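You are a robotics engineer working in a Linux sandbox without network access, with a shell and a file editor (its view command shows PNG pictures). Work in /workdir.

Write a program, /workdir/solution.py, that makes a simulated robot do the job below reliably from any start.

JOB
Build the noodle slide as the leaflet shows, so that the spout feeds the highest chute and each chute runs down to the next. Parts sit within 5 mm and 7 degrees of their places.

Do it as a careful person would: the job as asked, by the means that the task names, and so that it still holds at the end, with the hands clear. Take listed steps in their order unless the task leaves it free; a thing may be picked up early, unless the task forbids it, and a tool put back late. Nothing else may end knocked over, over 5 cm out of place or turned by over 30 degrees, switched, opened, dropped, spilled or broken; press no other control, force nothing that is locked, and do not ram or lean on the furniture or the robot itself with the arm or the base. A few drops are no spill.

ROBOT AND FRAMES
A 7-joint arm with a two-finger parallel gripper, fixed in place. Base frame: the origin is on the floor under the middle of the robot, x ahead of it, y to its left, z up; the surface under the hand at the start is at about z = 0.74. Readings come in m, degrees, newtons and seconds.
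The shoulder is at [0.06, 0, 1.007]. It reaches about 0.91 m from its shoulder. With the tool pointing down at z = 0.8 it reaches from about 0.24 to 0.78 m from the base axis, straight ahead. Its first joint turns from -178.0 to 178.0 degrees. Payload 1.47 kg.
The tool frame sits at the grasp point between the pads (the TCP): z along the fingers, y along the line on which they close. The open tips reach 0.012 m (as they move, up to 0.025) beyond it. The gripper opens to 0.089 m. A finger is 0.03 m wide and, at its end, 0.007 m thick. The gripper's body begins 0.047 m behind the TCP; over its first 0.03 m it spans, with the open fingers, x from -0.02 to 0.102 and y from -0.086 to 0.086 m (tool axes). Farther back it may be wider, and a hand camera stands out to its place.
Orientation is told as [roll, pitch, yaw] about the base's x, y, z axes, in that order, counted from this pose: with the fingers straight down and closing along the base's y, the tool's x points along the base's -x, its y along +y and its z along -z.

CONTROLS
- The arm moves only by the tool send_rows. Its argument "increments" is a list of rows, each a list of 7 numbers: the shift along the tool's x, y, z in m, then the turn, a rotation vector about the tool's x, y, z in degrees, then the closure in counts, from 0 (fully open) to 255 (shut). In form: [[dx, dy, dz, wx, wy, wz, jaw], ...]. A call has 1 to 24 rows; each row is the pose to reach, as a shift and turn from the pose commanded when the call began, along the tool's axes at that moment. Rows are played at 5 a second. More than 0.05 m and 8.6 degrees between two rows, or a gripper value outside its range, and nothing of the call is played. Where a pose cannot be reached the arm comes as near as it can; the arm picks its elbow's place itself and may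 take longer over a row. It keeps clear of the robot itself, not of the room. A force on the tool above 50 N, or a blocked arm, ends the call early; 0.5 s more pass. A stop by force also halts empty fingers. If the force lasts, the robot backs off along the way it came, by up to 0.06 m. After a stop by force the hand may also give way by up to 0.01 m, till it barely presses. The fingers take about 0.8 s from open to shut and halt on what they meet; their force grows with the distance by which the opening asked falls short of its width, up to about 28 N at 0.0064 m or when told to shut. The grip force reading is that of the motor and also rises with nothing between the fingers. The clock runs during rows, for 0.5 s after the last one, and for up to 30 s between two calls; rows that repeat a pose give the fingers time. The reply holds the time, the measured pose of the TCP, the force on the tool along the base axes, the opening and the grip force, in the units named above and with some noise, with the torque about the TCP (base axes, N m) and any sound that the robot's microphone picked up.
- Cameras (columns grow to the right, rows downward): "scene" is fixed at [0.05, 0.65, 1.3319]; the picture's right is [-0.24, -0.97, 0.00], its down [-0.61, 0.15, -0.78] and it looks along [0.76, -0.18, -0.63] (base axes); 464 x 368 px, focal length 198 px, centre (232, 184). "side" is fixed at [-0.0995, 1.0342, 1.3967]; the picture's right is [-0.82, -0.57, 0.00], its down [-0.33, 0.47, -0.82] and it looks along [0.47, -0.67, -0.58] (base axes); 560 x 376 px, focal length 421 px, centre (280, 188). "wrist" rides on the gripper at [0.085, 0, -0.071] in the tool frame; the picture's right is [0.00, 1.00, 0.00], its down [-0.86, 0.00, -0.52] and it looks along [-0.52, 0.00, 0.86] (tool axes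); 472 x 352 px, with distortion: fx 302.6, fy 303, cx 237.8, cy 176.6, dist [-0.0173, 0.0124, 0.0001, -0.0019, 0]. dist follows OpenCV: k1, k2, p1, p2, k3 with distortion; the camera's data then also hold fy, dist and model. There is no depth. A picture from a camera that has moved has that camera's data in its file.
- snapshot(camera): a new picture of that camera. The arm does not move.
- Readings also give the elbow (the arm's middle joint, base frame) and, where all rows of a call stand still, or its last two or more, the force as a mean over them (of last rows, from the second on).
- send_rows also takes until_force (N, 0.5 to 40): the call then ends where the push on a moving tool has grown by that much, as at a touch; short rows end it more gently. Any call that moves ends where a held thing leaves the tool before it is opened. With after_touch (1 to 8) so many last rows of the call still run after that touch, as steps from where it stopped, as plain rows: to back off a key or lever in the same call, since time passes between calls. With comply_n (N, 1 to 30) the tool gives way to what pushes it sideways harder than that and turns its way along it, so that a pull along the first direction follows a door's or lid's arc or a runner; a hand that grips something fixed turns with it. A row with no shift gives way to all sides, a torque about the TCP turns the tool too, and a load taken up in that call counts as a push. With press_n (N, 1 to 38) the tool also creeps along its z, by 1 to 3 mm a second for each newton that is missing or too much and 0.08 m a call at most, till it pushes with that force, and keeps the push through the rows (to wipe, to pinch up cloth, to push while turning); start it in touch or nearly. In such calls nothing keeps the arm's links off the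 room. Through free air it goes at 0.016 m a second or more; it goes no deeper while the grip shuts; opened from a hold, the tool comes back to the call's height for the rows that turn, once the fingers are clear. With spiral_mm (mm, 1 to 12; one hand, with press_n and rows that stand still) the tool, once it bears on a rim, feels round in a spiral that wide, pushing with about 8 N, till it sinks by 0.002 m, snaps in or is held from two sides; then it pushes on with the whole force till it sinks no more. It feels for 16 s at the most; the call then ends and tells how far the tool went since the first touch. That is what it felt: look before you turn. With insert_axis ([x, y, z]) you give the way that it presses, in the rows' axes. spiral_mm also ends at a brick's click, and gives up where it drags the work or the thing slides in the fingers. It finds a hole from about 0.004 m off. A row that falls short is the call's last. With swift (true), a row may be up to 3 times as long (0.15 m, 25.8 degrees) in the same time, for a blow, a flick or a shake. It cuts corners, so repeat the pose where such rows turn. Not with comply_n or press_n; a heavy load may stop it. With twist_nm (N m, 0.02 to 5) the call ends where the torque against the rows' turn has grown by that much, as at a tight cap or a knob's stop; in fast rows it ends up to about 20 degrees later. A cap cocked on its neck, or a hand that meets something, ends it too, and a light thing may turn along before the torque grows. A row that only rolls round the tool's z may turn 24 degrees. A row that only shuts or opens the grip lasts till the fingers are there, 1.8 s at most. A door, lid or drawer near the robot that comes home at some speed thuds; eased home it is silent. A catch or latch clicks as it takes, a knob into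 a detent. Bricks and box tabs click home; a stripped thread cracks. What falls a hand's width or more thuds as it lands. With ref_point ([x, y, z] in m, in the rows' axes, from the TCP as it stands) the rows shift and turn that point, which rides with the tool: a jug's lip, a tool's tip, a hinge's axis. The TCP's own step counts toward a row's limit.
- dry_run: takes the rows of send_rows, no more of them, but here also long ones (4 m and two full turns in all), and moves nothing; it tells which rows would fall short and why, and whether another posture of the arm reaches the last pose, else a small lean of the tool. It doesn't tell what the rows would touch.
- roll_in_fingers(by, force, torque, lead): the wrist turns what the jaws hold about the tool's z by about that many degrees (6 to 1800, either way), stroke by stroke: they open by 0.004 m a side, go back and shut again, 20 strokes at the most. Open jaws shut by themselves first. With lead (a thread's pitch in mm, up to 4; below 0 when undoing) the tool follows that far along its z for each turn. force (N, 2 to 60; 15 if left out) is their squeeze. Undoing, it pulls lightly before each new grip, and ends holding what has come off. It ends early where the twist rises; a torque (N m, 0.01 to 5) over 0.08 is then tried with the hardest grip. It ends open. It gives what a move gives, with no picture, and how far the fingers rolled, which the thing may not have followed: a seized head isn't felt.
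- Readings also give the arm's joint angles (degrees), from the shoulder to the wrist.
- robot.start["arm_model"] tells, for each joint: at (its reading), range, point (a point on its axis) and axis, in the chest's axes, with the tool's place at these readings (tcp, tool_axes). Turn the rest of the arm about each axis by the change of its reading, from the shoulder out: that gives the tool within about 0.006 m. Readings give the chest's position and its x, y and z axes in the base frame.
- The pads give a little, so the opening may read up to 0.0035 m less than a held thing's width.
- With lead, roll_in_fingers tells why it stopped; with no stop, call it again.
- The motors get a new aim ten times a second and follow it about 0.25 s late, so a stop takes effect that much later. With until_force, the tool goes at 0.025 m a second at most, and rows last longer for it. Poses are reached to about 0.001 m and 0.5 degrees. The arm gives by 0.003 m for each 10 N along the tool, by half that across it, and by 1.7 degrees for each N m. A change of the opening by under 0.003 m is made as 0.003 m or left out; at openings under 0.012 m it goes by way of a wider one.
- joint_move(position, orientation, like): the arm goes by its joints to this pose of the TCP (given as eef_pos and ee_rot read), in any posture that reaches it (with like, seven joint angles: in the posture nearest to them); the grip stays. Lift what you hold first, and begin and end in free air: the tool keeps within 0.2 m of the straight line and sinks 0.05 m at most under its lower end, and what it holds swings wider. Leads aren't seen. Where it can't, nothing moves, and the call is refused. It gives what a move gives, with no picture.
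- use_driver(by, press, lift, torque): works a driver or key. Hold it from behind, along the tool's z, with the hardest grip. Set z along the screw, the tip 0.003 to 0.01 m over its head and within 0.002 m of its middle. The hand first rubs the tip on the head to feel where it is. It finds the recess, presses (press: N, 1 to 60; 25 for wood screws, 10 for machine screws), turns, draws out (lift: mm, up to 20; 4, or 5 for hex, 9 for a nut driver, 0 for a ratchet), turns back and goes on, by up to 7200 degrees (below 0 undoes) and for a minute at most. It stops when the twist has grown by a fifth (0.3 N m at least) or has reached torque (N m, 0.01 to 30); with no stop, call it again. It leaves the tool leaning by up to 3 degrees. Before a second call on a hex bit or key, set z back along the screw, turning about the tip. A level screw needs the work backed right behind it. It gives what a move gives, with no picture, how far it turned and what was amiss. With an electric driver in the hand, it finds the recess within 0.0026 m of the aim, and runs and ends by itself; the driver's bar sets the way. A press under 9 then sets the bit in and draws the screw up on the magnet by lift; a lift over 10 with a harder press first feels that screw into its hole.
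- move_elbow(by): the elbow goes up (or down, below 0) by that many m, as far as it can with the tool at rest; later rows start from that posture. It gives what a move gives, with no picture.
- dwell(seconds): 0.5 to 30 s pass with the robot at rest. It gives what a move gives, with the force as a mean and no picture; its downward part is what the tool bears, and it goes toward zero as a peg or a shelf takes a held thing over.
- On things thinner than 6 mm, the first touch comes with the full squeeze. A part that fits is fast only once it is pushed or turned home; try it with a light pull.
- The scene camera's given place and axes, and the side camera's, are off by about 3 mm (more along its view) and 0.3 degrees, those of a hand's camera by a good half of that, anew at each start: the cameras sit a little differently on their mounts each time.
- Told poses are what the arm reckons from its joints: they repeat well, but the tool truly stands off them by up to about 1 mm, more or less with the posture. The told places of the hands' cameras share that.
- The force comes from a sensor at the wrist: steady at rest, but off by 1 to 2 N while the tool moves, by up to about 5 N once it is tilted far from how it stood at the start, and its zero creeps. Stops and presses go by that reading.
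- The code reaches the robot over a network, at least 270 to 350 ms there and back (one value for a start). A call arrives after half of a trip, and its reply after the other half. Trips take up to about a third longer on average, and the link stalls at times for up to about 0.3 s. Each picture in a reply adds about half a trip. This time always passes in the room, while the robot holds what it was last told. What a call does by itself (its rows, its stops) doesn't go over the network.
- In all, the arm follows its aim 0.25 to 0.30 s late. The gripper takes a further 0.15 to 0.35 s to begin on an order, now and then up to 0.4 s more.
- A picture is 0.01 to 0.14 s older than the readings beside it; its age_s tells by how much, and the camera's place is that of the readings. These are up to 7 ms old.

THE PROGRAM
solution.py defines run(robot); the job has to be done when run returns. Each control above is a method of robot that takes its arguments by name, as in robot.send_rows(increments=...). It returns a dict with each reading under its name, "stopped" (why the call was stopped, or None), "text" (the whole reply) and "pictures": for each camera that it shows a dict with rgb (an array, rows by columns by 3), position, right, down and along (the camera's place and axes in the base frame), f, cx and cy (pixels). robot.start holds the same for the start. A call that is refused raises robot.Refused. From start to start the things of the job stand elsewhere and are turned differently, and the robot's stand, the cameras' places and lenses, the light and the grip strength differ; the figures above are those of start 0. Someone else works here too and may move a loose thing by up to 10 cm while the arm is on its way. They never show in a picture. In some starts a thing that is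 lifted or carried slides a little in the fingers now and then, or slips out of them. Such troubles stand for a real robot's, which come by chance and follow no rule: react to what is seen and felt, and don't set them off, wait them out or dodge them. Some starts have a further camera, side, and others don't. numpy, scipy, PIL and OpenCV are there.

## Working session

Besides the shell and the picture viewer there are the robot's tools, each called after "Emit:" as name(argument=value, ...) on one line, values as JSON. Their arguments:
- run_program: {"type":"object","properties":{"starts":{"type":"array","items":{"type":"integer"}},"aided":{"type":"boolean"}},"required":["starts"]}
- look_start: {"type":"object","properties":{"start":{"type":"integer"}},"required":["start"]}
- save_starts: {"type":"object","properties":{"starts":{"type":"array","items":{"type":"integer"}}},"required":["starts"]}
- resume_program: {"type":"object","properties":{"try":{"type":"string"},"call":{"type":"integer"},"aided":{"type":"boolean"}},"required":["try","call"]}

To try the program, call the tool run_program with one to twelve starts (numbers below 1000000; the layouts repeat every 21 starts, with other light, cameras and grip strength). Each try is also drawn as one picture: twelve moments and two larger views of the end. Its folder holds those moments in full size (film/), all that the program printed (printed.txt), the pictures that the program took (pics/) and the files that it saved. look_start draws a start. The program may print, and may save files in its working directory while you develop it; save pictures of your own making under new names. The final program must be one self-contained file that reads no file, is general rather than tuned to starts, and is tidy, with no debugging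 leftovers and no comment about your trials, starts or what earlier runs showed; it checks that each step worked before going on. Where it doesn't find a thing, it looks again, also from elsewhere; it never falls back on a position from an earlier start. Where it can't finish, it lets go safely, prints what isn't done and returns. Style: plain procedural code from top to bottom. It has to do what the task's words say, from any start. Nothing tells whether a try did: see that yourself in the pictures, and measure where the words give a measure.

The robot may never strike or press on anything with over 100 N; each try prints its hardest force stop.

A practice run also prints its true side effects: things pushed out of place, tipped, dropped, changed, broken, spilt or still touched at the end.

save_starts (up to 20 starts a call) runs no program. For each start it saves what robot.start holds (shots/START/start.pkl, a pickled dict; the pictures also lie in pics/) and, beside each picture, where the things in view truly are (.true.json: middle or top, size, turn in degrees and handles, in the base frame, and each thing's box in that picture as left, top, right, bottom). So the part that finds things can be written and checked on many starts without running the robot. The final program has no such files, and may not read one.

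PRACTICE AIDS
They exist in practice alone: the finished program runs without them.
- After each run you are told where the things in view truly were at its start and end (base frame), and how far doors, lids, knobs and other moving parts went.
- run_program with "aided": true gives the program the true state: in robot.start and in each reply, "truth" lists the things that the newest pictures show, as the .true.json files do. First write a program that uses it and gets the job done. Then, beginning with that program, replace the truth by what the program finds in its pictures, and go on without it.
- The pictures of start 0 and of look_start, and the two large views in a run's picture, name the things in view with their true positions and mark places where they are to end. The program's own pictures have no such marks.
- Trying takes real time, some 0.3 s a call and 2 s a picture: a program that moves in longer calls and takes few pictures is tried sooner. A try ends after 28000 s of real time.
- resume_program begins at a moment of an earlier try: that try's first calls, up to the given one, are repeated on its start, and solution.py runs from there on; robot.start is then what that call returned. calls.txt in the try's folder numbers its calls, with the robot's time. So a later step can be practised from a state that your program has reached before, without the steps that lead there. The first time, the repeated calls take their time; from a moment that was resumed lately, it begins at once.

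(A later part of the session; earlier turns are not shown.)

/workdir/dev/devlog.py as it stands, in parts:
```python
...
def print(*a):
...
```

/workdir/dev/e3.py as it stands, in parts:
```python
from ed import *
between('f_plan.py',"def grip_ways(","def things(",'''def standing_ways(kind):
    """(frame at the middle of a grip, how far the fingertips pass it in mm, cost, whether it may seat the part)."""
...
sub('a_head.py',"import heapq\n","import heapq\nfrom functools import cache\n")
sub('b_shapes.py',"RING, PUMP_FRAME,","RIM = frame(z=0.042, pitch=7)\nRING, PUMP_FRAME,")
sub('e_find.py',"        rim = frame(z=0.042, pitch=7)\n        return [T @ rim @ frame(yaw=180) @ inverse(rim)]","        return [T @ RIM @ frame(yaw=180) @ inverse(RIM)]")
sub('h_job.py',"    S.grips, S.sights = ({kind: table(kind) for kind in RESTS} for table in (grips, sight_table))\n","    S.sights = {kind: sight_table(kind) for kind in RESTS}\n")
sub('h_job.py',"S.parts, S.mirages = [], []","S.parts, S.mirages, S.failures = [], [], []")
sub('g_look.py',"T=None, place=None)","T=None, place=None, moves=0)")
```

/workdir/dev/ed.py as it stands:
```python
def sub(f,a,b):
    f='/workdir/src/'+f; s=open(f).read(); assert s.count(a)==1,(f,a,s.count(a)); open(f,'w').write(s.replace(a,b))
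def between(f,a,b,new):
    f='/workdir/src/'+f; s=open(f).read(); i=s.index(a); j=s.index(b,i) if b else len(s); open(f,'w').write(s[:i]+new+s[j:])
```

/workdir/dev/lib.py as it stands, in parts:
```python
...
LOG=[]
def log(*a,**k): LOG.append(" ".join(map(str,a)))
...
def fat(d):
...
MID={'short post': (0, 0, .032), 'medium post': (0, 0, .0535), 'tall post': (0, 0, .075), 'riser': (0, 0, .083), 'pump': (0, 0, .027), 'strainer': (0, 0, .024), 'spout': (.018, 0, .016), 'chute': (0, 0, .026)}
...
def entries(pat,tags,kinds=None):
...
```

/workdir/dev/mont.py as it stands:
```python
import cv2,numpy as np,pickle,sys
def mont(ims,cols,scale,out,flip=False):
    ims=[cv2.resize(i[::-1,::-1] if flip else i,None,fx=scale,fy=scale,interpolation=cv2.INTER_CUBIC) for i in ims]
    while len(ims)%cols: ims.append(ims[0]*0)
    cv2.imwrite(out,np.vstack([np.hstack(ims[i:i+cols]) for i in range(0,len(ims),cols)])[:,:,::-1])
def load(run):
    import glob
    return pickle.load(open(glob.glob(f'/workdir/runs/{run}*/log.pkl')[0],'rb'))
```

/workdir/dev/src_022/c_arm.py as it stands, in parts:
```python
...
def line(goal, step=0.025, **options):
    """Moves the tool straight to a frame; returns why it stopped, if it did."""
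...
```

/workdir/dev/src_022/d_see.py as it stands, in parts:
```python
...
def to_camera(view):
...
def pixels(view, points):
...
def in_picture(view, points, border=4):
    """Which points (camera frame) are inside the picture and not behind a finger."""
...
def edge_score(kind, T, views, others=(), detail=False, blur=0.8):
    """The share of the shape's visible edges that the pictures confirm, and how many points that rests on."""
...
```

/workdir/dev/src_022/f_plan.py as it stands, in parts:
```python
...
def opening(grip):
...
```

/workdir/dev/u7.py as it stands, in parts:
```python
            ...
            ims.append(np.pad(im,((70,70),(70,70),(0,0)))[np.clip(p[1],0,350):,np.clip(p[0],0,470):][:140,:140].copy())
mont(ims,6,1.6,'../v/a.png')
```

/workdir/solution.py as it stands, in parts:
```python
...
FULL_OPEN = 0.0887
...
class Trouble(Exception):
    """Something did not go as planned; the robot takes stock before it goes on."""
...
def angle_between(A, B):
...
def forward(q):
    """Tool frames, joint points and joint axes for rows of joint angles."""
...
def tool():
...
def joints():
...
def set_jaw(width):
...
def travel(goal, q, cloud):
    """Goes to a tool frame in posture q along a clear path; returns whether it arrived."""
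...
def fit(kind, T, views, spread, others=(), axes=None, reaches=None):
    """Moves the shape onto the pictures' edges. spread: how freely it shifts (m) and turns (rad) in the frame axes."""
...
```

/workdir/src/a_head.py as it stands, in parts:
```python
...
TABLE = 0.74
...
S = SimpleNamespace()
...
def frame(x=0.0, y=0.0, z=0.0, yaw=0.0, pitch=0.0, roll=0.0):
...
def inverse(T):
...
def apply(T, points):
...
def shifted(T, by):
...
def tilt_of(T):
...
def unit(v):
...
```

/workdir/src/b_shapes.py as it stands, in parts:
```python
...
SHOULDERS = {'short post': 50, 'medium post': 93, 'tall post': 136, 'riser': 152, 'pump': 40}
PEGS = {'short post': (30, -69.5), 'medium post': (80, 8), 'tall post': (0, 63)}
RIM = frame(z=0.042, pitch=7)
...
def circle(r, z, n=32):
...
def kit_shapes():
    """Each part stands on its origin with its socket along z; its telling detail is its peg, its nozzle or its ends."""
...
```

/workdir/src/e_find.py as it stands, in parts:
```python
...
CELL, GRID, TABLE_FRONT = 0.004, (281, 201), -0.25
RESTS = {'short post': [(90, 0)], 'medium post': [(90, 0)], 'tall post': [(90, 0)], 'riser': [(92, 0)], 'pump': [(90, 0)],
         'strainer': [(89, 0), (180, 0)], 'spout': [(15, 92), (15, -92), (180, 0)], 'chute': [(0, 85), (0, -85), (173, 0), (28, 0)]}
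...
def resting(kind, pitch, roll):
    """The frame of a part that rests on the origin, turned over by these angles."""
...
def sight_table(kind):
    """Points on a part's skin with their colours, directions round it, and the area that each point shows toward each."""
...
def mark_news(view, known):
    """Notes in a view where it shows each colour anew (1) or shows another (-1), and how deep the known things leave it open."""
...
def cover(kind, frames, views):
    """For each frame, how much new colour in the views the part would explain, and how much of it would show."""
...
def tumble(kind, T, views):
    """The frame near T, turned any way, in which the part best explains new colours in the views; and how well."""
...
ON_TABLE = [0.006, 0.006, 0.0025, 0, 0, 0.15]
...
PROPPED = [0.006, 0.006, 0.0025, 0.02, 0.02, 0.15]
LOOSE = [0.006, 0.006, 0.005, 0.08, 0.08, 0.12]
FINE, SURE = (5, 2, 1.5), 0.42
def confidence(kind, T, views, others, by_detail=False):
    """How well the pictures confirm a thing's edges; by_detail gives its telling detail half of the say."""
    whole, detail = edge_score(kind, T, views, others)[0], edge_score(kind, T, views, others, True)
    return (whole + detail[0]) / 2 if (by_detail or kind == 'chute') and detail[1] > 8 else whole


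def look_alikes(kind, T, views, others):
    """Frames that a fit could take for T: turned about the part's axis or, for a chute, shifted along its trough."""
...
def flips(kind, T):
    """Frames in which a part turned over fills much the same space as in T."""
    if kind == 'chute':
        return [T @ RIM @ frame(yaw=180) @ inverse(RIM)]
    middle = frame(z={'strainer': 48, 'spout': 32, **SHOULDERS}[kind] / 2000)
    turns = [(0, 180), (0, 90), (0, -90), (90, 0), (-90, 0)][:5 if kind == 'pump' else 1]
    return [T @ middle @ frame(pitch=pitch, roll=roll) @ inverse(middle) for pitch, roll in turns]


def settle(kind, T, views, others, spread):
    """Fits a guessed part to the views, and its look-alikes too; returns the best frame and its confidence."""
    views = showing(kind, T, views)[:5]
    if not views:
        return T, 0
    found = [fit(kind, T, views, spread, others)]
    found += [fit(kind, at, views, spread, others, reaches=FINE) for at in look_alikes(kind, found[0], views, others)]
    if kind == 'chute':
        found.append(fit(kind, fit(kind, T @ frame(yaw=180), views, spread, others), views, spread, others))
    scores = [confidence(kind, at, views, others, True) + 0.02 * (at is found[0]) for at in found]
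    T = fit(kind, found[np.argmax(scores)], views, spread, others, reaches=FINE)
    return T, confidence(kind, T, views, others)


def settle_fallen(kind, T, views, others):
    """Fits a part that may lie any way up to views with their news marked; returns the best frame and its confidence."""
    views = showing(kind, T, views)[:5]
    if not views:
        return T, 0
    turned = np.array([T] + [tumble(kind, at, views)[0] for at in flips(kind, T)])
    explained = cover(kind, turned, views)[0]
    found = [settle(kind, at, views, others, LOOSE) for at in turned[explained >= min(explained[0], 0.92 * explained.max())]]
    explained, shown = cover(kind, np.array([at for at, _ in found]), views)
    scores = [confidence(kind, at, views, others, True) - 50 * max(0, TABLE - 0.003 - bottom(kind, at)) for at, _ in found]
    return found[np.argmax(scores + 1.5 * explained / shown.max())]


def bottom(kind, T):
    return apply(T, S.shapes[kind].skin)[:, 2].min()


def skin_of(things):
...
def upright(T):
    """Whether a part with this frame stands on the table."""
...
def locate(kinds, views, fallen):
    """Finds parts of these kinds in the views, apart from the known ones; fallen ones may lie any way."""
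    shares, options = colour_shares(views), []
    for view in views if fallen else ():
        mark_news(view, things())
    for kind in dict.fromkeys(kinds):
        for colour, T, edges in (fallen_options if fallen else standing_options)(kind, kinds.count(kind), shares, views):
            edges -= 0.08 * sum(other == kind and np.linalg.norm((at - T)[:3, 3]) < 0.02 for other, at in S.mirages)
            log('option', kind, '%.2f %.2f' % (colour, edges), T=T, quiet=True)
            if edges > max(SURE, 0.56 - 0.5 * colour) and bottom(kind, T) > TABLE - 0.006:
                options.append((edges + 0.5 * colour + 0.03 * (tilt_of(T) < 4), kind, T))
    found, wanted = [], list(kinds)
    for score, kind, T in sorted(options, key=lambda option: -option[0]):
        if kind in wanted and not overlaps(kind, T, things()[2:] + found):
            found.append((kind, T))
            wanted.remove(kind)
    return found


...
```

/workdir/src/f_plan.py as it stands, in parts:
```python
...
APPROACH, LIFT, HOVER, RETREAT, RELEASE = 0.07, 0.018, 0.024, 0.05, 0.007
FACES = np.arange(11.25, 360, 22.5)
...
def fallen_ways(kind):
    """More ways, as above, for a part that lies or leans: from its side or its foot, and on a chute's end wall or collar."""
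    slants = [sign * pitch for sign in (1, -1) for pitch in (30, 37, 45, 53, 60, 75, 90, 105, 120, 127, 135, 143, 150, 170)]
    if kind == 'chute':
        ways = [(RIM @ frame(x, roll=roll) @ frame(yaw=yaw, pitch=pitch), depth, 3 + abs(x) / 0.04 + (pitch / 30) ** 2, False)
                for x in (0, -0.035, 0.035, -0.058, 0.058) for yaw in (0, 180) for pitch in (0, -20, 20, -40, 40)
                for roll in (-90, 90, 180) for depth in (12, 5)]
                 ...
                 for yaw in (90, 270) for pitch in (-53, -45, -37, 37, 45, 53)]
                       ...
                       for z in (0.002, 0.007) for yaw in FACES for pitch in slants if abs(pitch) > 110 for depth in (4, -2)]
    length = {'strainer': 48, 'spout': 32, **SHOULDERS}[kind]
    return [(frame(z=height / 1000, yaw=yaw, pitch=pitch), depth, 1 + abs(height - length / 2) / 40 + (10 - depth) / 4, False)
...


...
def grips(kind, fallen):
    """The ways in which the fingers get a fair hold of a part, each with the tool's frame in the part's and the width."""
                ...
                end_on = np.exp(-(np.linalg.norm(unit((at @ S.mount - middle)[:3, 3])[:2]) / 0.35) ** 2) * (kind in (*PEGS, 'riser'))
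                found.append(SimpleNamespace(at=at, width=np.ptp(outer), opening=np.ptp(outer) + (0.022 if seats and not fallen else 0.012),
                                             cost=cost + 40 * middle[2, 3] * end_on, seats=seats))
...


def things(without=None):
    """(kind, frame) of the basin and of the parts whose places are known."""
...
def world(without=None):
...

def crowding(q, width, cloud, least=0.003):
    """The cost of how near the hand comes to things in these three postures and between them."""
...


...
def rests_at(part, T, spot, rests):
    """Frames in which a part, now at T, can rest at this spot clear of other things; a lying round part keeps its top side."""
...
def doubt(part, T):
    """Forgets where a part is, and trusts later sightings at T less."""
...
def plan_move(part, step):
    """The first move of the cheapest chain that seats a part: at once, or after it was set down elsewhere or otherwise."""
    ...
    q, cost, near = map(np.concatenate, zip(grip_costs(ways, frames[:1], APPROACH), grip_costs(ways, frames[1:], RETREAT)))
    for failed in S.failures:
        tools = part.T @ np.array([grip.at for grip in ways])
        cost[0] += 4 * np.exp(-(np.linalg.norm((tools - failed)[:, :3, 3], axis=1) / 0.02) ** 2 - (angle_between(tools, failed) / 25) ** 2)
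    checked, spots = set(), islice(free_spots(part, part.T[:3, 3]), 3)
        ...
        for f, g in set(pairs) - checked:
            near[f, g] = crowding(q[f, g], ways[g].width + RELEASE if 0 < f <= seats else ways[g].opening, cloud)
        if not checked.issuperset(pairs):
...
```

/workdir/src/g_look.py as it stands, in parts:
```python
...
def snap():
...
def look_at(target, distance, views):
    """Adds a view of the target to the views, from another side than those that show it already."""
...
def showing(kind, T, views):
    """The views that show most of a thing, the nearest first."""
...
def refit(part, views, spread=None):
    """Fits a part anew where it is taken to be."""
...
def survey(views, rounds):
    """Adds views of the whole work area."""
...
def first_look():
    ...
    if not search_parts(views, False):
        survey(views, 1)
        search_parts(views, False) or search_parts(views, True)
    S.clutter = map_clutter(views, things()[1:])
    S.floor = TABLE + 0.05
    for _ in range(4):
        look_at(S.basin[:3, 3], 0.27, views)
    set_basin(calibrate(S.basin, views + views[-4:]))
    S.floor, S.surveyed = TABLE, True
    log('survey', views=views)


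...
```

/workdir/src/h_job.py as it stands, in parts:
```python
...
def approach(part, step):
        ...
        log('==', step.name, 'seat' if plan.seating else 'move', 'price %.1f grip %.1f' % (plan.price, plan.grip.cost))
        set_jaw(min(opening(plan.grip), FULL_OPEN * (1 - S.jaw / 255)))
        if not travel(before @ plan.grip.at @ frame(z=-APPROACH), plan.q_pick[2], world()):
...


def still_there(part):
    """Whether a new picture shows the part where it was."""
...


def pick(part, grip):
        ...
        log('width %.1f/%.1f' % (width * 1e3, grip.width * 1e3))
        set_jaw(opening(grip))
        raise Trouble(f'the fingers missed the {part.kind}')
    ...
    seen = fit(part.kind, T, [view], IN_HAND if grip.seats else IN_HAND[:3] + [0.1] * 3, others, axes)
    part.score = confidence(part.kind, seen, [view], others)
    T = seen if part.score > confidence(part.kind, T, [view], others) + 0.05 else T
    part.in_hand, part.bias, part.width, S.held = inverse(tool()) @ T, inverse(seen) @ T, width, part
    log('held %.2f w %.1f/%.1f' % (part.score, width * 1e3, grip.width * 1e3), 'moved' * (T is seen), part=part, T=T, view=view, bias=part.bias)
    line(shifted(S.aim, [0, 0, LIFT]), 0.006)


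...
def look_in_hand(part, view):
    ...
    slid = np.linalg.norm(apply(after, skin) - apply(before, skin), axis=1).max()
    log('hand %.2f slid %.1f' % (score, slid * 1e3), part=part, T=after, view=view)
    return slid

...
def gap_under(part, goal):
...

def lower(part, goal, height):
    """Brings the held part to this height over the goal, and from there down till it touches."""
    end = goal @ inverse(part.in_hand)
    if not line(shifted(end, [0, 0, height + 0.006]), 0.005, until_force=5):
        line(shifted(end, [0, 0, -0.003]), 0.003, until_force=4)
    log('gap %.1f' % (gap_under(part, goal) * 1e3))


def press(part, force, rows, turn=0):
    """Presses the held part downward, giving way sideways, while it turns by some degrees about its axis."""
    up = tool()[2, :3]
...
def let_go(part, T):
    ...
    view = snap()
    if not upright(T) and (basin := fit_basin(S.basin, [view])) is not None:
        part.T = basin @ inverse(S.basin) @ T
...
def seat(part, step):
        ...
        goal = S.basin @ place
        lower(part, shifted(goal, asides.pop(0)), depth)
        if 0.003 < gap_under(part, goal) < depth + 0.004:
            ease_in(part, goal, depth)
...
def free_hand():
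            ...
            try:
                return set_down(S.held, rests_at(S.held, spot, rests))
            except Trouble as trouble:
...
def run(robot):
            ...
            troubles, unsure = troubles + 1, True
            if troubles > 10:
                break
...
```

```bash
cd /workdir/dev; cat /tmp/a.txt /tmp/b.txt | sed "s/, /,/g; s/'//g" | grep "BAD\|LOST\|Err" | tail -n +10; cat > e4.py <<'E'
from ed import *
sub('e_find.py',"""    whole, detail = edge_score(kind, T, views, others)[0], edge_score(kind, T, views, others, True)
    return (whole + detail[0]) / 2 if (by_detail or kind == 'chute') and detail[1] > 8 else whole""",
"""    (whole, count), (detail, few) = edge_score(kind, T, views, others), edge_score(kind, T, views, others, True)
    return ((whole + detail) / 2 if (by_detail or kind == 'chute') and few > 8 else whole) * min(1, count / 50)""")
sub('e_find.py',"def settle_fallen(",'''def openness(T, views):
    """How much more a strainer's top than its bottom looks open in the views: a bright rim round a dark inside."""
    total = 0
    for view in views:
        M = to_camera(view) @ T
        for z, sign in ((0.048, 1), (0, -1)):
            facing, rings = sign * unit(inverse(M)[:3, 3] - [0, 0, z])[2], apply(M, np.array([circle(r, z) for r in (0.024, 0.018)]))
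            if facing > 0.3 and in_picture(view, rings).all():
                rim, inside = np.median(view.image[tuple(pixels(view, rings).round().astype(int).T[::-1])][..., 1], 0)
                total += sign * facing * np.clip(np.log((rim + 5) / (inside + 5)) - 0.2, -0.2, 0.2)
    return total / len(views)


def odds(kind, T, views):
    """What speaks for or against a part lying so, apart from its edges and colours."""
    on_its_peg = kind in SHOULDERS and tilt_of(T) > 150
    return (openness(T, views) if kind == 'strainer' else 0) - 0.15 * on_its_peg - 50 * max(0, TABLE - 0.003 - bottom(kind, T))


def settle_fallen(''')
between('e_find.py',"    turned = np.array([T] +","def bottom(",'''    turned = np.array([T] + [at if kind == 'strainer' else tumble(kind, at, views)[0] for at in flips(kind, T)])
    explained = cover(kind, turned, views)[0]
    found = [settle(kind, at, views, others, LOOSE) for at in turned[explained >= min(explained[0], 0.85 * explained.max())]]
    explained, shown = cover(kind, np.array([at for at, _ in found]), views)
    scores = [confidence(kind, at, views, others, True) + odds(kind, at, views) for at, _ in found]
    log('ways', kind, np.round(scores, 2), (explained / shown.max()).round(2), [round(tilt_of(at)) for at, _ in found], quiet=True)
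    return found[np.argmax(scores + explained / shown.max())]


''')
sub('e_find.py',"edges + 0.5 * colour + 0.03 * (tilt_of(T) < 4)","edges + 0.5 * colour + fallen * odds(kind, T, views)")
E
python e4.py; cat > u8.py <<'E'
from lib import *
S.shapes=kit_shapes(); S.sights={k:sight_table(k) for k in RESTS}; S.mirages=[]
for e in entries('021_',('drop',),('strainer',)):
    t=e['more']['target']; c=np.array(t['centre']); views=[fat(v) for v in e['views']]; LOG.clear()
    for v in views: mark_news(v,things())
    T=max((tumble('strainer',frame(*c,y,t['tilt'])@frame(z=-.024),views[-3:]) for y in range(0,360,45)),key=lambda a:a[1])[0]
    out=[]
    for vs in (views[:5],views):
        T2,s=settle_fallen('strainer',T,vs,things()); out.append('%.2f t%d o%.2f %s'%(s,tilt_of(T2),openness(T2,showing('strainer',T2,vs)[:5]),((apply(T2,np.array(MID['strainer']))-c)*1e3).round()))
    print(e['id'],t['tilt'],out,LOG[-1][14:])
E
OMP_NUM_THREADS=1 python u8.py
```

```text
021s23@459 90 ['0.54 t89 o0.06 [-0.  0. -0.]', '0.53 t90 o0.00 [0. 0. 0.]'] [0.53] [0.52] [90]
021s26@571 0 ['0.58 t1 o0.17 [ 1. -1. -1.]', '0.56 t0 o0.15 [ 0. -0.  1.]'] [0.71 0.36] [0.68 0.74] [0, 179]
021s27@211 90 ['0.37 t43 o-0.11 [-13. -11.   7.]', '0.34 t43 o-0.11 [-10.  -6.   1.]'] [0.23] [0.24] [44]
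021s29@299 0 ['0.69 t0 o0.16 [-0. -1. -1.]', '0.69 t0 o0.15 [-0. -1.  0.]'] [0.84 0.47] [0.77 0.84] [0, 179]
021s34@887 0 ['0.63 t0 o0.05 [ 1.  0. -0.]', '0.66 t0 o0.13 [ 0.  0. -0.]'] [0.79 0.45] [0.82 0.93] [1, 180]
021s35@820 0 ['0.70 t1 o0.18 [ 1. -0.  0.]', '0.71 t0 o0.17 [ 0. -0.  0.]'] [0.87 0.45] [0.83 0.88] [0, 176]
```

```bash
cd /workdir/dev; cat > e5.py <<'E'
from ed import *
sub('e_find.py',"""    explained = cover(kind, turned, views)[0]
    found = [settle(kind, at, views, others, LOOSE) for at in turned[explained >= min(explained[0], 0.85 * explained.max())]]
""","""    found = [settle(kind, at, views, others, LOOSE) for at in turned[np.argsort(-cover(kind, turned, views)[0])[:3]]]
""")
E
python e5.py; cat > u9.py <<'E'
from lib import *
S.shapes=kit_shapes(); S.mirages=[]; S.failures=[]
def solve_part(part,step):
    out=[]
    for k in range(5):
        t0=time.time()
        try: p=plan_move(part,step)
        except Trouble as t: out.append('FAIL(%s %.0fs)'%(LOG[-1][5:],time.time()-t0)); return out
        dt=time.time()-t0
        out.append(('S' if p.seating else 'M%d'%tilt_of(p.goal))+':%.1f'%p.price+('/%.0fs'%dt if dt>2.5 else ''))
        part.T=p.goal; part.moves+=1
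        if p.seating: part.place=inverse(S.basin)@p.goal; break
    return out
if __name__=='__main__':
  for e in entries(sys.argv[1],('survey',)):
    for p in S.parts: p.moves=0
    res=[]
    for step in S.steps:
        part=min([p for p in S.parts if p.kind==step.kind and p.place is None],key=lambda p:np.linalg.norm(p.T[:2,3]-S.shoulder[:2]))
        res.append('>'.join(solve_part(part,step)))
    print(e['id'][:6],' '.join(res),flush=True)
  for k in RESTS: t0=time.time(); n=len(grips(k,False)),len(grips(k,True)); print(k,n,'%.0f'%(time.time()-t0),end='; ')
E
export OMP_NUM_THREADS=1; (timeout 570 python u9.py 022_start4 > /tmp/a.txt 2>&1 &  timeout 570 python u9.py 022_start5,020_start3 > /tmp/b.txt 2>&1; wait); cat /tmp/a.txt; echo; cat /tmp/b.txt
```

```text
022s42 S:0.6/5s S:5.3/5s S:0.9/4s S:0.0 S:0.1 S:1.1/9s S:2.9 M0:15.6/5s>S:0.2 S:4.6/5s S:4.1
022s43 S:1.5/6s S:4.2/4s S:1.2/3s S:0.0 S:0.1 S:2.9/3s S:0.2 S:2.6 S:3.5/5s S:2.4
022s44 S:0.6/3s S:4.2/4s S:1.1/4s S:0.0 S:0.1 S:0.1 S:0.6 S:2.8 S:2.5/5s S:2.3
022s45 S:0.6/4s S:6.8/4s S:3.1/8s S:0.0 S:0.1 S:1.7 S:1.1 M0:10.8/5s>S:0.3 S:3.5/4s S:2.3
022s46 S:0.6/3s S:5.5/3s S:2.0/7s S:0.0 S:0.1 S:1.2 S:2.4 M0:8.8/5s>S:0.3 S:4.6/5s S:3.7
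022s47 S:0.6 S:4.4/4s S:1.0/3s S:0.2 S:0.1 S:0.3 S:0.2 S:5.6 S:2.2/5s S:1.5
022s48 S:1.7/5s S:6.5/3s S:2.4/7s S:0.0 S:0.4 S:0.3 S:3.6 S:8.8/5s S:9.3/9s M0:12.7>S:5.1
022s49 S:0.6/4s S:4.5/3s S:0.9 S:0.0 S:0.1 S:0.3 S:0.7 M0:11.6/4s>S:0.2 S:3.7/3s S:2.7
short post (656, 2760) 2; medium post (628, 3692) 4; tall post (640, 3915) 7; riser (902, 4919) 8; pump (244, 828) 1; strainer (624, 3182) 6; spout (184, 1336) 1; chute (1335, 2034) 9; 27@684 [('pump', 'ok0')] 51s
27@759 [('riser', 'ok92')] 35s
27@833 [('spout', 'ok95')] 57s
27@907 [('short ', 'ok0')] 60s

020s30 S:0.6/5s S:6.8/3s S:1.0/4s S:0.0 S:0.6 S:2.7/10s S:6.9 S:4.5 S:9.2/11s S:5.1
020s31 S:0.6/4s S:4.5/4s S:0.9/4s S:0.0 S:0.1 S:0.5 S:0.2 S:1.2 S:3.7/5s S:2.8
020s32 S:0.6/3s S:4.2/4s S:1.1/4s S:1.3 S:0.1 S:2.4 S:1.7 S:2.2 S:3.5/5s S:3.1
020s34 S:0.6/4s S:4.4/3s S:1.0 S:0.0 S:0.4 S:1.4 S:2.2 S:5.5 S:3.6/5s S:2.4
020s35 S:0.6/4s S:4.3/4s S:2.0/6s S:0.0 S:0.1 S:0.2 S:2.9 M0:11.0/5s>S:0.3 S:3.5/5s S:2.4
020s37 S:0.6/4s S:5.3/4s S:0.9/5s S:0.0 S:0.1 S:1.5 S:2.9 M0:18.8/6s>S:0.3 S:4.6/6s S:6.4
020s38 S:0.6/4s S:6.3/3s S:0.9/5s S:0.0 S:0.7 S:0.3 S:1.1 S:7.4/5s S:9.4/9s S:8.8
022s50 S:1.5/5s S:4.2/6s S:0.9/3s S:0.4 S:0.1 S:0.7 S:0.3 S:1.9 S:2.2/4s S:3.4
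022s51 S:0.6 S:6.9 S:0.9 S:0.0 S:0.6 S:2.7 S:7.1/3s S:4.7 S:9.1/7s S:5.1
022s52 S:0.6/3s S:4.5/3s S:0.9/3s S:0.0 S:0.1 S:0.5 S:0.2 S:1.2 S:3.7/4s S:2.8
022s53 S:0.6/3s S:4.3/4s S:1.1/3s S:1.1 S:0.1 S:2.4 S:1.8 S:2.2 S:3.5 S:3.1
short post (656, 2760) 1; medium post (628, 3692) 3; tall post (640, 3915) 4; riser (902, 4919) 5; pump (244, 828) 1; strainer (624, 3182) 4; spout (184, 1336) 1; chute (1335, 2034) 6;  t176/0')] 49s
35@902 [('chute', 'ok38'), ('chute', 'ok30')] 81s
```

```bash
cd /workdir/dev; pkill -f u5.py; cat > u10.py <<'E'
from u9 import *
rng=np.random.default_rng(int(sys.argv[2])); kinds=sys.argv[3].split(',') if len(sys.argv)>3 else None
for e in entries(sys.argv[1],('survey',)):
    res=[]
    for p in S.parts: p.moves=0
    for step in S.steps:
        part=min([p for p in S.parts if p.kind==step.kind and p.place is None],key=lambda p:np.linalg.norm(p.T[:2,3]-S.shoulder[:2]))
        home=part.T
        if (kinds is None and rng.random()<.5) or (kinds and step.kind in kinds):
            cloud=world(part); skin=S.shapes[part.kind].skin
            for tr in range(200):
                rest=RESTS[part.kind][rng.integers(len(RESTS[part.kind]))]; s=rng.uniform(0,1.1)**2
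                xy=home[:2,3]*(1-s)+s*(S.basin@step.places[0])[:2,3]+rng.normal(0,.04,2)
                T=frame(*xy,TABLE,rng.uniform(0,360))@resting(part.kind,*rest)
                if part.kind in PEGS or part.kind in('riser','strainer'): T=T@frame(yaw=rng.uniform(0,360))
                inb=(abs(apply(inverse(S.basin),np.r_[xy,TABLE])[:2])<(.13,.1)).all()
                if inb: T=shifted(T,[0,0,.009])
                if cloud.query(apply(T,skin))[0].min()>.0012 and apply(inverse(S.area)@T,skin)[:,1].min()>TABLE_FRONT: break
            part.T=T; res.append('%s%d%s r%.2f '%(step.kind[:3],tilt_of(T),'B'*int(inb),np.linalg.norm(xy-S.shoulder[:2]))+'>'.join(solve_part(part,step)))
            if 'FAIL' in res[-1]: part.T=T; pickle.dump((e['id'],[(p.kind,p.T,p.place) for p in S.parts],[i for i,p in enumerate(S.parts) if p is part][0],step),open('/tmp/fail_%s_%s.pkl'%(e['id'][4:6],step.name[:3]),'wb'))
        part.place=step.places[0]; part.T=S.basin@part.place
    print(e['id'][4:6],' | '.join(res),flush=True)
E
export OMP_NUM_THREADS=1; (timeout 500 python u10.py 022_start4 0 > /tmp/a.txt 2>&1 &  timeout 500 python u10.py 022_start5,020_start3 1 > /tmp/b.txt 2>&1; wait); cat /tmp/a.txt; echo; cat /tmp/b.txt
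```

```text
42 pum89 r0.49 M89:29.7/8s>M0:24.1/4s>S:5.3 | chu85 r0.82 M85:28.4/9s>M0:18.5/3s>S:0.3/4s | spo91B r0.60 FAIL(1336 146 87 0 6s)
43 str180 r0.48 M89:23.2/13s>M0:14.3/6s>S:0.6 | pum89 r0.77 M89:24.3/5s>M0:17.3/4s>S:4.2 | tal89 r0.29 M0:14.3/9s>S:0.1 | ris92 r0.57 M92:27.8/15s>M0:20.8/10s>S:3.6/3s | spo179 r0.37 M91:35.0>M0:24.1>S:2.4
44 pum89 r0.35 M0:18.4/4s>S:4.2 | sho89 r0.33 M0:15.9/7s>S:0.9 | med89 r0.52 M89:23.9/9s>M0:16.8/4s>S:0.0 | tal89 r0.58 M0:14.1/4s>S:0.1 | chu85 r0.56 M0:13.0/3s>S:0.2 | ris92 r0.54 M0:16.8/9s>S:2.5
45 str179 r0.69 M89:23.9/7s>M0:13.9/7s>S:0.6 | tal89 r0.44 M0:12.7/5s>S:0.1 | ris92 r0.36 M0:17.5/9s>S:3.5 | spo180 r0.49 M91:34.1>M0:22.7>S:2.6
46 str89 r0.46 M0:12.4/7s>S:0.6 | sho89 r0.45 M0:22.5/6s>S:0.9/3s | chu27 r0.78 M0:12.2/4s>S:0.3
47 pum89B r0.60 FAIL(828 77 626 0 8s) | med89 r0.42 M89:26.1/7s>M0:16.9/5s>S:0.0 | ris92 r0.40 M0:15.7/10s>S:2.2/3s | spo180 r0.64 M180:37.8/3s>M91:35.8>M0:23.3>S:1.5
48 pum89 r0.56 FAIL(828 29 581 0 8s) | med89 r0.62 M89:23.2/6s>M0:17.3/5s>S:0.0 | chu27 r0.64 M0:6.2/4s>S:0.2 | ris92 r0.62 M92:34.3/14s>M0:25.8/12s>S:9.2/4s | spo91B r0.64 FAIL(1336 146 170 0 7s)
49 str180 r0.53 M89:22.6/11s>M0:14.7/9s>S:0.6 | pum89 r0.42 M89:21.0/6s>M0:17.8/5s>S:4.5/3s | sho89 r0.61 FAIL(2760 77 334 0 12s) | tal89 r0.66 M89:24.2/6s>M0:16.5/5s>S:0.1 | chu85B r0.61 FAIL(2034 146 296 0 13s)

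30 sho89B r0.60 M89:35.8/8s>M0:24.6/5s>S:0.9/3s | med89 r0.40 M0:14.7/7s>S:0.0 | chu85 r0.82 M85:28.8/8s>M0:17.2>S:0.5/5s | spo180B r0.57 FAIL(1336 146 681 0 12s)
31 pum89B r0.56 M89:24.5/9s>M0:18.4/6s>S:4.5 | sho89 r0.55 M89:38.0/10s>M0:28.9/9s>S:0.9 | med89 r0.39 M0:17.4/5s>S:0.0 | tal89 r0.64 M0:22.0/9s>S:0.1 | chu85 r0.65 M85:22.8/3s>M0:16.6/3s>S:0.2
32 tal89 r0.49 M89:21.4/5s>M0:15.2/4s>S:0.1 | chu85 r0.65 M0:16.9/3s>S:0.1 | chu28 r0.50 M0:6.9/4s>S:0.2 | chu85 r0.77 M85:24.0/4s>M0:16.3/4s>S:0.2 | spo91B r0.47 FAIL(1336 146 181 0 6s)
34 str179 r0.55 M89:21.2/12s>M0:13.8/7s>S:0.6 | pum89 r0.32 M0:15.5/4s>S:4.4 | chu85 r0.79 M85:37.9/4s>M0:28.0/4s>S:0.3 | ris92 r0.41 M0:15.5/13s>S:3.5/3s | spo91 r0.43 M91:30.3>M0:23.4>S:2.5
35 str89 r0.58 M0:10.6/7s>S:0.6 | pum89 r0.52 M89:27.8/5s>M0:22.7/4s>S:4.3 | tal89B r0.56 M89:25.3/10s>M0:15.9/5s>S:0.1 | chu85 r0.62 M85:24.1/5s>M0:16.8/4s>S:0.3 | chu28 r0.89 M0:10.1/4s>S:0.3 | spo180 r0.41 M91:37.7/3s>M0:22.7>S:2.6
37 str89 r0.54 M0:9.2/7s>S:0.6 | sho89B r0.54 M0:22.0/6s>S:0.9 | med89 r0.62 M89:28.6/7s>M0:17.0/5s>S:0.0 | tal89 r0.52 M0:17.8/5s>S:0.1 | chu27 r0.68 M0:6.9/4s>S:0.5 | chu85 r0.88 M0:15.6/4s>S:0.2
38 str89 r0.67 M0:10.8/8s>S:0.6 | pum89 r0.49 M89:22.7/5s>M0:19.4/4s>S:6.3 | med89 r0.53 M0:12.9/5s>S:0.0 | tal89 r0.59 M89:24.1/6s>M0:17.1/5s>S:0.9 | chu27 r0.71 M0:7.7/4s>S:0.2 | chu85 r0.85 M85:30.2/4s>M0:18.6/4s>S:2.2 | ris92 r0.66 M0:21.8/12s>S:9.2/3s
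50 pum89B r0.56 M0:14.6/5s>S:4.2/4s | sho89 r0.43 FAIL(2760 77 259 0 11s) | med89 r0.21 M89:24.2/5s>M0:16.7/5s>S:0.0 | ris92 r0.46 FAIL(4919 77 513 0 20s)
51 str180 r0.55 M89:22.3/8s>M0:13.5/7s>S:0.6 | sho89 r0.75 FAIL(2760 29 143 0 4s) | med89 r0.40 M0:13.3/5s>S:0.0 | tal89 r0.51 M89:25.6/6s>M0:19.0/4s>S:0.4
52 str89 r0.66 M0:13.6/7s>S:0.6 | tal89B r0.67 M89:25.1/9s>M0:16.4/5s>S:0.1 | chu172 r0.52 M85:28.7>M0:17.2>S:0.1 | chu28 r0.83 M0:5.7/4s>S:0.1 | spo179B r0.64 FAIL(1336 146 517 0 11s)
```

```bash
cd /workdir/dev; cat > u11.py <<'E'
from u9 import *
ims=[]
def topview(part,extra=None):
    im=np.full((260,260,3),235,np.uint8); c=part.T[:3,3]
    P=np.vstack([S.clutter,skin_of(things(part))]); Q=apply(part.T,S.shapes[part.kind].skin)
    pts=[(p,(int(255*min(1,(p[2]-TABLE)/.2)),160-int(150*min(1,(p[2]-TABLE)/.05)),80)) for p in P if abs(p-c)[:2].max()<.2]+[(p,(0,0,255)) for p in Q]
    for p,col in sorted(pts,key=lambda a:a[0][2]): cv2.circle(im,(int(130-(p[1]-c[1])*700),int(130-(p[0]-c[0])*700)),1,col,-1)
    d=unit((S.shoulder-c)[:2]); cv2.line(im,(130,130),(int(130-d[1]*60),int(130-d[0]*60)),(0,0,0),1)
    return im
def fails():
  for f in sorted(glob.glob('/tmp/fail_*.pkl')):
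    id,parts,k,step=pickle.load(open(f,'rb'))
    e=next(entries('%s_start%s/'%(id[:3],id[4:6]),('survey',)))
    S.parts=[SimpleNamespace(kind=a,T=T,place=p,moves=0) for a,T,p in parts]; yield f[10:-4],S.parts[k],step
if __name__=='__main__':
  for name,part,step in fails():
    im=topview(part); cv2.putText(im,name,(2,14),0,.5,(0,0,0),1); ims.append(im)
  mont(ims,6,1,'../v/a.png')
E
python u11.py
```

```text
(no output)
```

View /workdir/v/a.png

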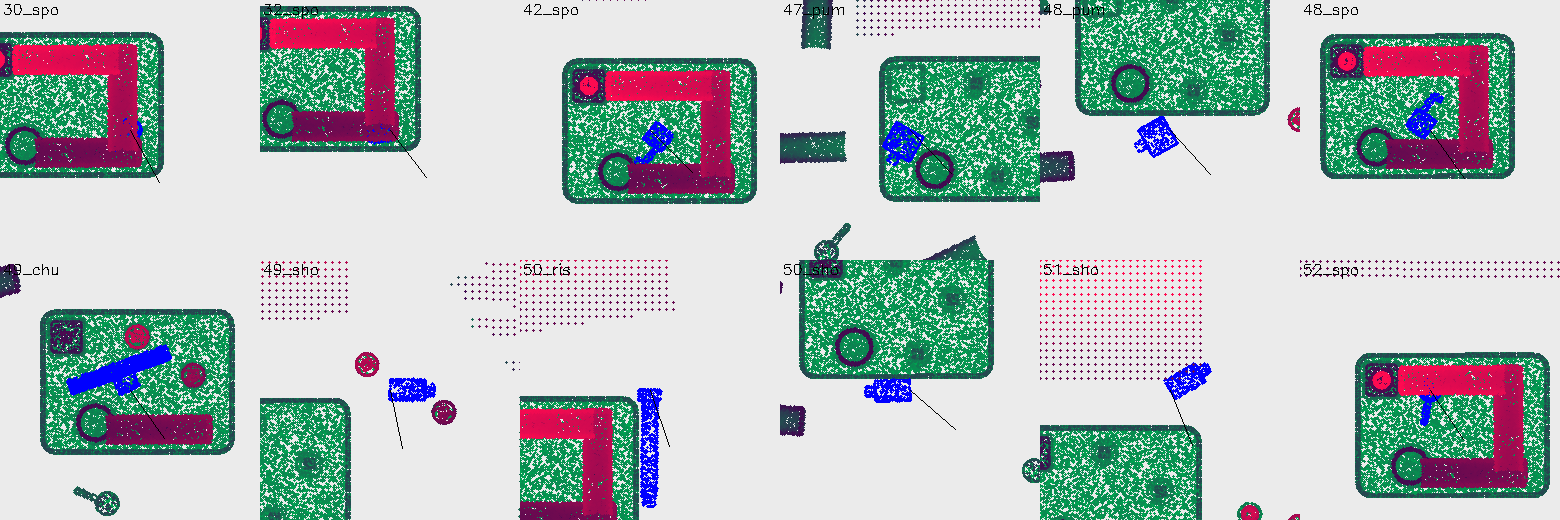

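```bash
cd /workdir/dev; cat > e6.py <<'E'
from ed import *
between('f_plan.py',"    length = {'strainer': 48","@cache",'''    length, yaws = LENGTHS[kind], (0, 90, 180, 270) if kind == 'pump' else FACES
    ways = [(frame(z=height / 1000, yaw=yaw, pitch=pitch), depth, 1 + abs(height - length / 2) / 30 + (10 - depth) / 4, False)
            for height in (0, *np.linspace(13, length - 13, max(2, length // 36)), length) for yaw in yaws for pitch in slants for depth in (10, 4, -1)]
    return ways + [(frame(z=length / 2000, yaw=yaw, roll=roll), depth, 3, False) for yaw in FACES - 11.25 for roll in (-90, 90) for depth in (8, 3)]


''')
sub('b_shapes.py',"PEGS = {","LENGTHS = {**SHOULDERS, 'strainer': 48, 'spout': 32}\nPEGS = {")
sub('e_find.py',"frame(z={'strainer': 48, 'spout': 32, **SHOULDERS}[kind] / 2000)","frame(z=LENGTHS[kind] / 2000)")
sub('f_plan.py',"(0.022 if seats and not fallen else 0.012)","(0.01 if fallen else 0.022 if seats else 0.012)")
sub('f_plan.py',"else ways[g].opening, cloud)","else ways[g].opening, cloud, 0.003 - 0.002 * fallen)")
sub('f_plan.py',"def crowding(q, width, cloud, least=0.003):","def crowding(q, width, cloud, least):")
sub('f_plan.py',"for failed in S.failures:","for tried in S.tried:")
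sub('f_plan.py',"cost[0] += 4 * np.exp(-(np.linalg.norm((tools - failed)[:, :3, 3], axis=1) / 0.02) ** 2 - (angle_between(tools, failed) / 25) ** 2)",
 "cost[0] += 2 * np.exp(-(np.linalg.norm((tools - tried)[:, :3, 3], axis=1) / 0.02) ** 2 - (angle_between(tools, tried) / 25) ** 2)")
sub('h_job.py',"S.failures","S.tried")
between('h_job.py',"        set_jaw(min(opening","def still_there",'''        set_jaw(min(plan.grip.opening, FULL_OPEN * (1 - S.jaw / 255)))
        if not travel(before @ plan.grip.at @ frame(z=-APPROACH), plan.q, world()):
            S.tried.append(before @ plan.grip.at)
            raise Trouble(f'no way to the {part.kind}')
        set_jaw(plan.grip.opening)
        view = snap()
        refit(part, [view], ON_TABLE if upright(before) else PROPPED)
        log('near', part=part, T=part.T, view=view)
        if part.T is None:
            doubt(part, before)
            raise Trouble(f'the {part.kind} is not where it was')
        if part.place is not None:
            return None
        if np.linalg.norm((part.T - before)[:3, 3]) < 0.008 and angle_between(part.T, before) < 7:
            S.tried.append(before @ plan.grip.at)
            return plan
    raise Trouble(f'the {part.kind} is not seen clearly')


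''')
sub('h_job.py',"set_jaw(opening(grip))","set_jaw(grip.opening)")
sub('e_find.py',"""    found += [fit(kind, at, views, spread, others, reaches=FINE) for at in look_alikes(kind, found[0], views, others)]
    if kind == 'chute':""","""    if spread is not PROPPED:
        found += [fit(kind, at, views, spread, others, reaches=FINE) for at in look_alikes(kind, found[0], views, others)]
    if kind == 'chute' and spread is ON_TABLE:""")
between('h_job.py',"    part.score = conf","    line(shifted(S.aim, [0, 0, LIFT])",'''    T = seen if confidence(part.kind, seen, [view], others) > confidence(part.kind, T, [view], others) + 0.05 else T
    part.in_hand, part.bias, part.width, S.held = inverse(tool()) @ T, inverse(seen) @ T, width, part
    part.place, part.moves = None, part.moves + 1
    log('held %.2f w %.1f/%.1f' % (confidence(part.kind, seen, [view], others), width * 1e3, grip.width * 1e3), 'moved' * (T is seen), part=part, T=T, view=view, bias=part.bias)
''')
sub('h_job.py',"    score = confidence(part.kind, seen, [view], others)\n","")
sub('h_job.py',"% (score, slid * 1e3)","% (confidence(part.kind, seen, [view], others), slid * 1e3)")
between('h_job.py',"def lower(","def press(",'''def lower(part, goal, height):
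    """Brings the held part to this height over the goal, and from there down till it touches; returns whether it did."""
    end = goal @ inverse(part.in_hand)
    touched = (line(shifted(end, [0, 0, height + 0.006]), 0.005, until_force=5)
               or line(shifted(end, [0, 0, -0.009]), 0.003, until_force=4))
    log('gap %.1f' % (gap_under(part, goal) * 1e3), '' if touched else 'NO TOUCH')
    return touched


''')
sub('h_job.py',"        lower(part, shifted(goal, asides.pop(0)), depth)\n","""        if not lower(part, shifted(goal, asides.pop(0)), depth):
            line(shifted(tool(), [0, 0, HOVER]))
            raise Trouble(f'nothing bears the {part.kind} at its place')
""")
sub('h_job.py',"    if not upright(T) and (basin","    if bottom(part.kind, T) > TABLE + 0.004 and (basin")
sub('h_job.py',"rests_at(S.held, spot, rests)","rests_at(S.held, tool() @ S.held.in_hand, spot, rests)")
sub('g_look.py',"""            survey(views, 1)
    finally:""","""            survey(views, 1)
        S.floor = TABLE + 0.1
        for part in S.parts:
            if part.T is not None and part.place is None and not upright(part.T):
                for _ in range(3):
                    look_at(apply(part.T, S.shapes[part.kind].skin).mean(0), 0.28, views)
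                refit(part, views)
    finally:""")
E
python e6.py; sed -i 's/S.failures/S.tried/' u9.py; cat > hook_drop.py <<'E'


_joint_move = joint_move
_dropped = []
def joint_move(goal, q):
    rng = np.random.default_rng(int(abs(S.reading['time']) * 1000))
    part = S.held
    if part and not any(p is part for p in _dropped) and (part.kind in DROP_KINDS):
        _dropped.append(part)
        if rng.random() < DROP_P:
            via = joints() + (q - joints()) * rng.uniform(.25, .9)
            _joint_move(forward(via)[0][0], via)
            S.held.T, S.held = None, None
            set_jaw(part.width + 0.008)
            raise Trouble('DROP ' + part.kind)
    return _joint_move(goal, q)
E
cd ..; dev/build.sh dev; cat dev/hook_drop.py >> solution.py; echo "DROP_KINDS, DROP_P = list(RESTS), .4" >> solution.py; sed -i 's/if troubles > 10/if troubles > 16/' solution.py; cd dev; cat > u12.py <<'E'
from u11 import *
for name,part,step in fails(): print(name,'>'.join(solve_part(part,step)),end=' | ',flush=True)
E
OMP_NUM_THREADS=1 python u12.py
```

```text
1654 lines
30_spo M91:42.6/6s>M0:27.0/3s>S:5.4 | 32_spo FAIL(2434 146 314 0 10s) | 42_spo FAIL(2434 146 159 0 9s) | 47_pum M89:30.6/13s>M0:20.0/6s>S:4.2/3s | 48_pum M0:23.2/6s>S:6.6 | 48_spo FAIL(2434 146 287 0 10s) | 49_chu M85:30.7/12s>M0:16.7/4s>S:0.2/5s | 49_sho M89:32.2/12s>M0:18.3/7s>S:0.9/3s | 50_ris FAIL(5622 77 526 0 28s) | 50_sho M89:28.4/8s>M0:18.7/7s>S:0.9 | 51_sho FAIL(4522 29 243 0 6s) | 52_spo FAIL(2434 146 911 0 20s) | 
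```

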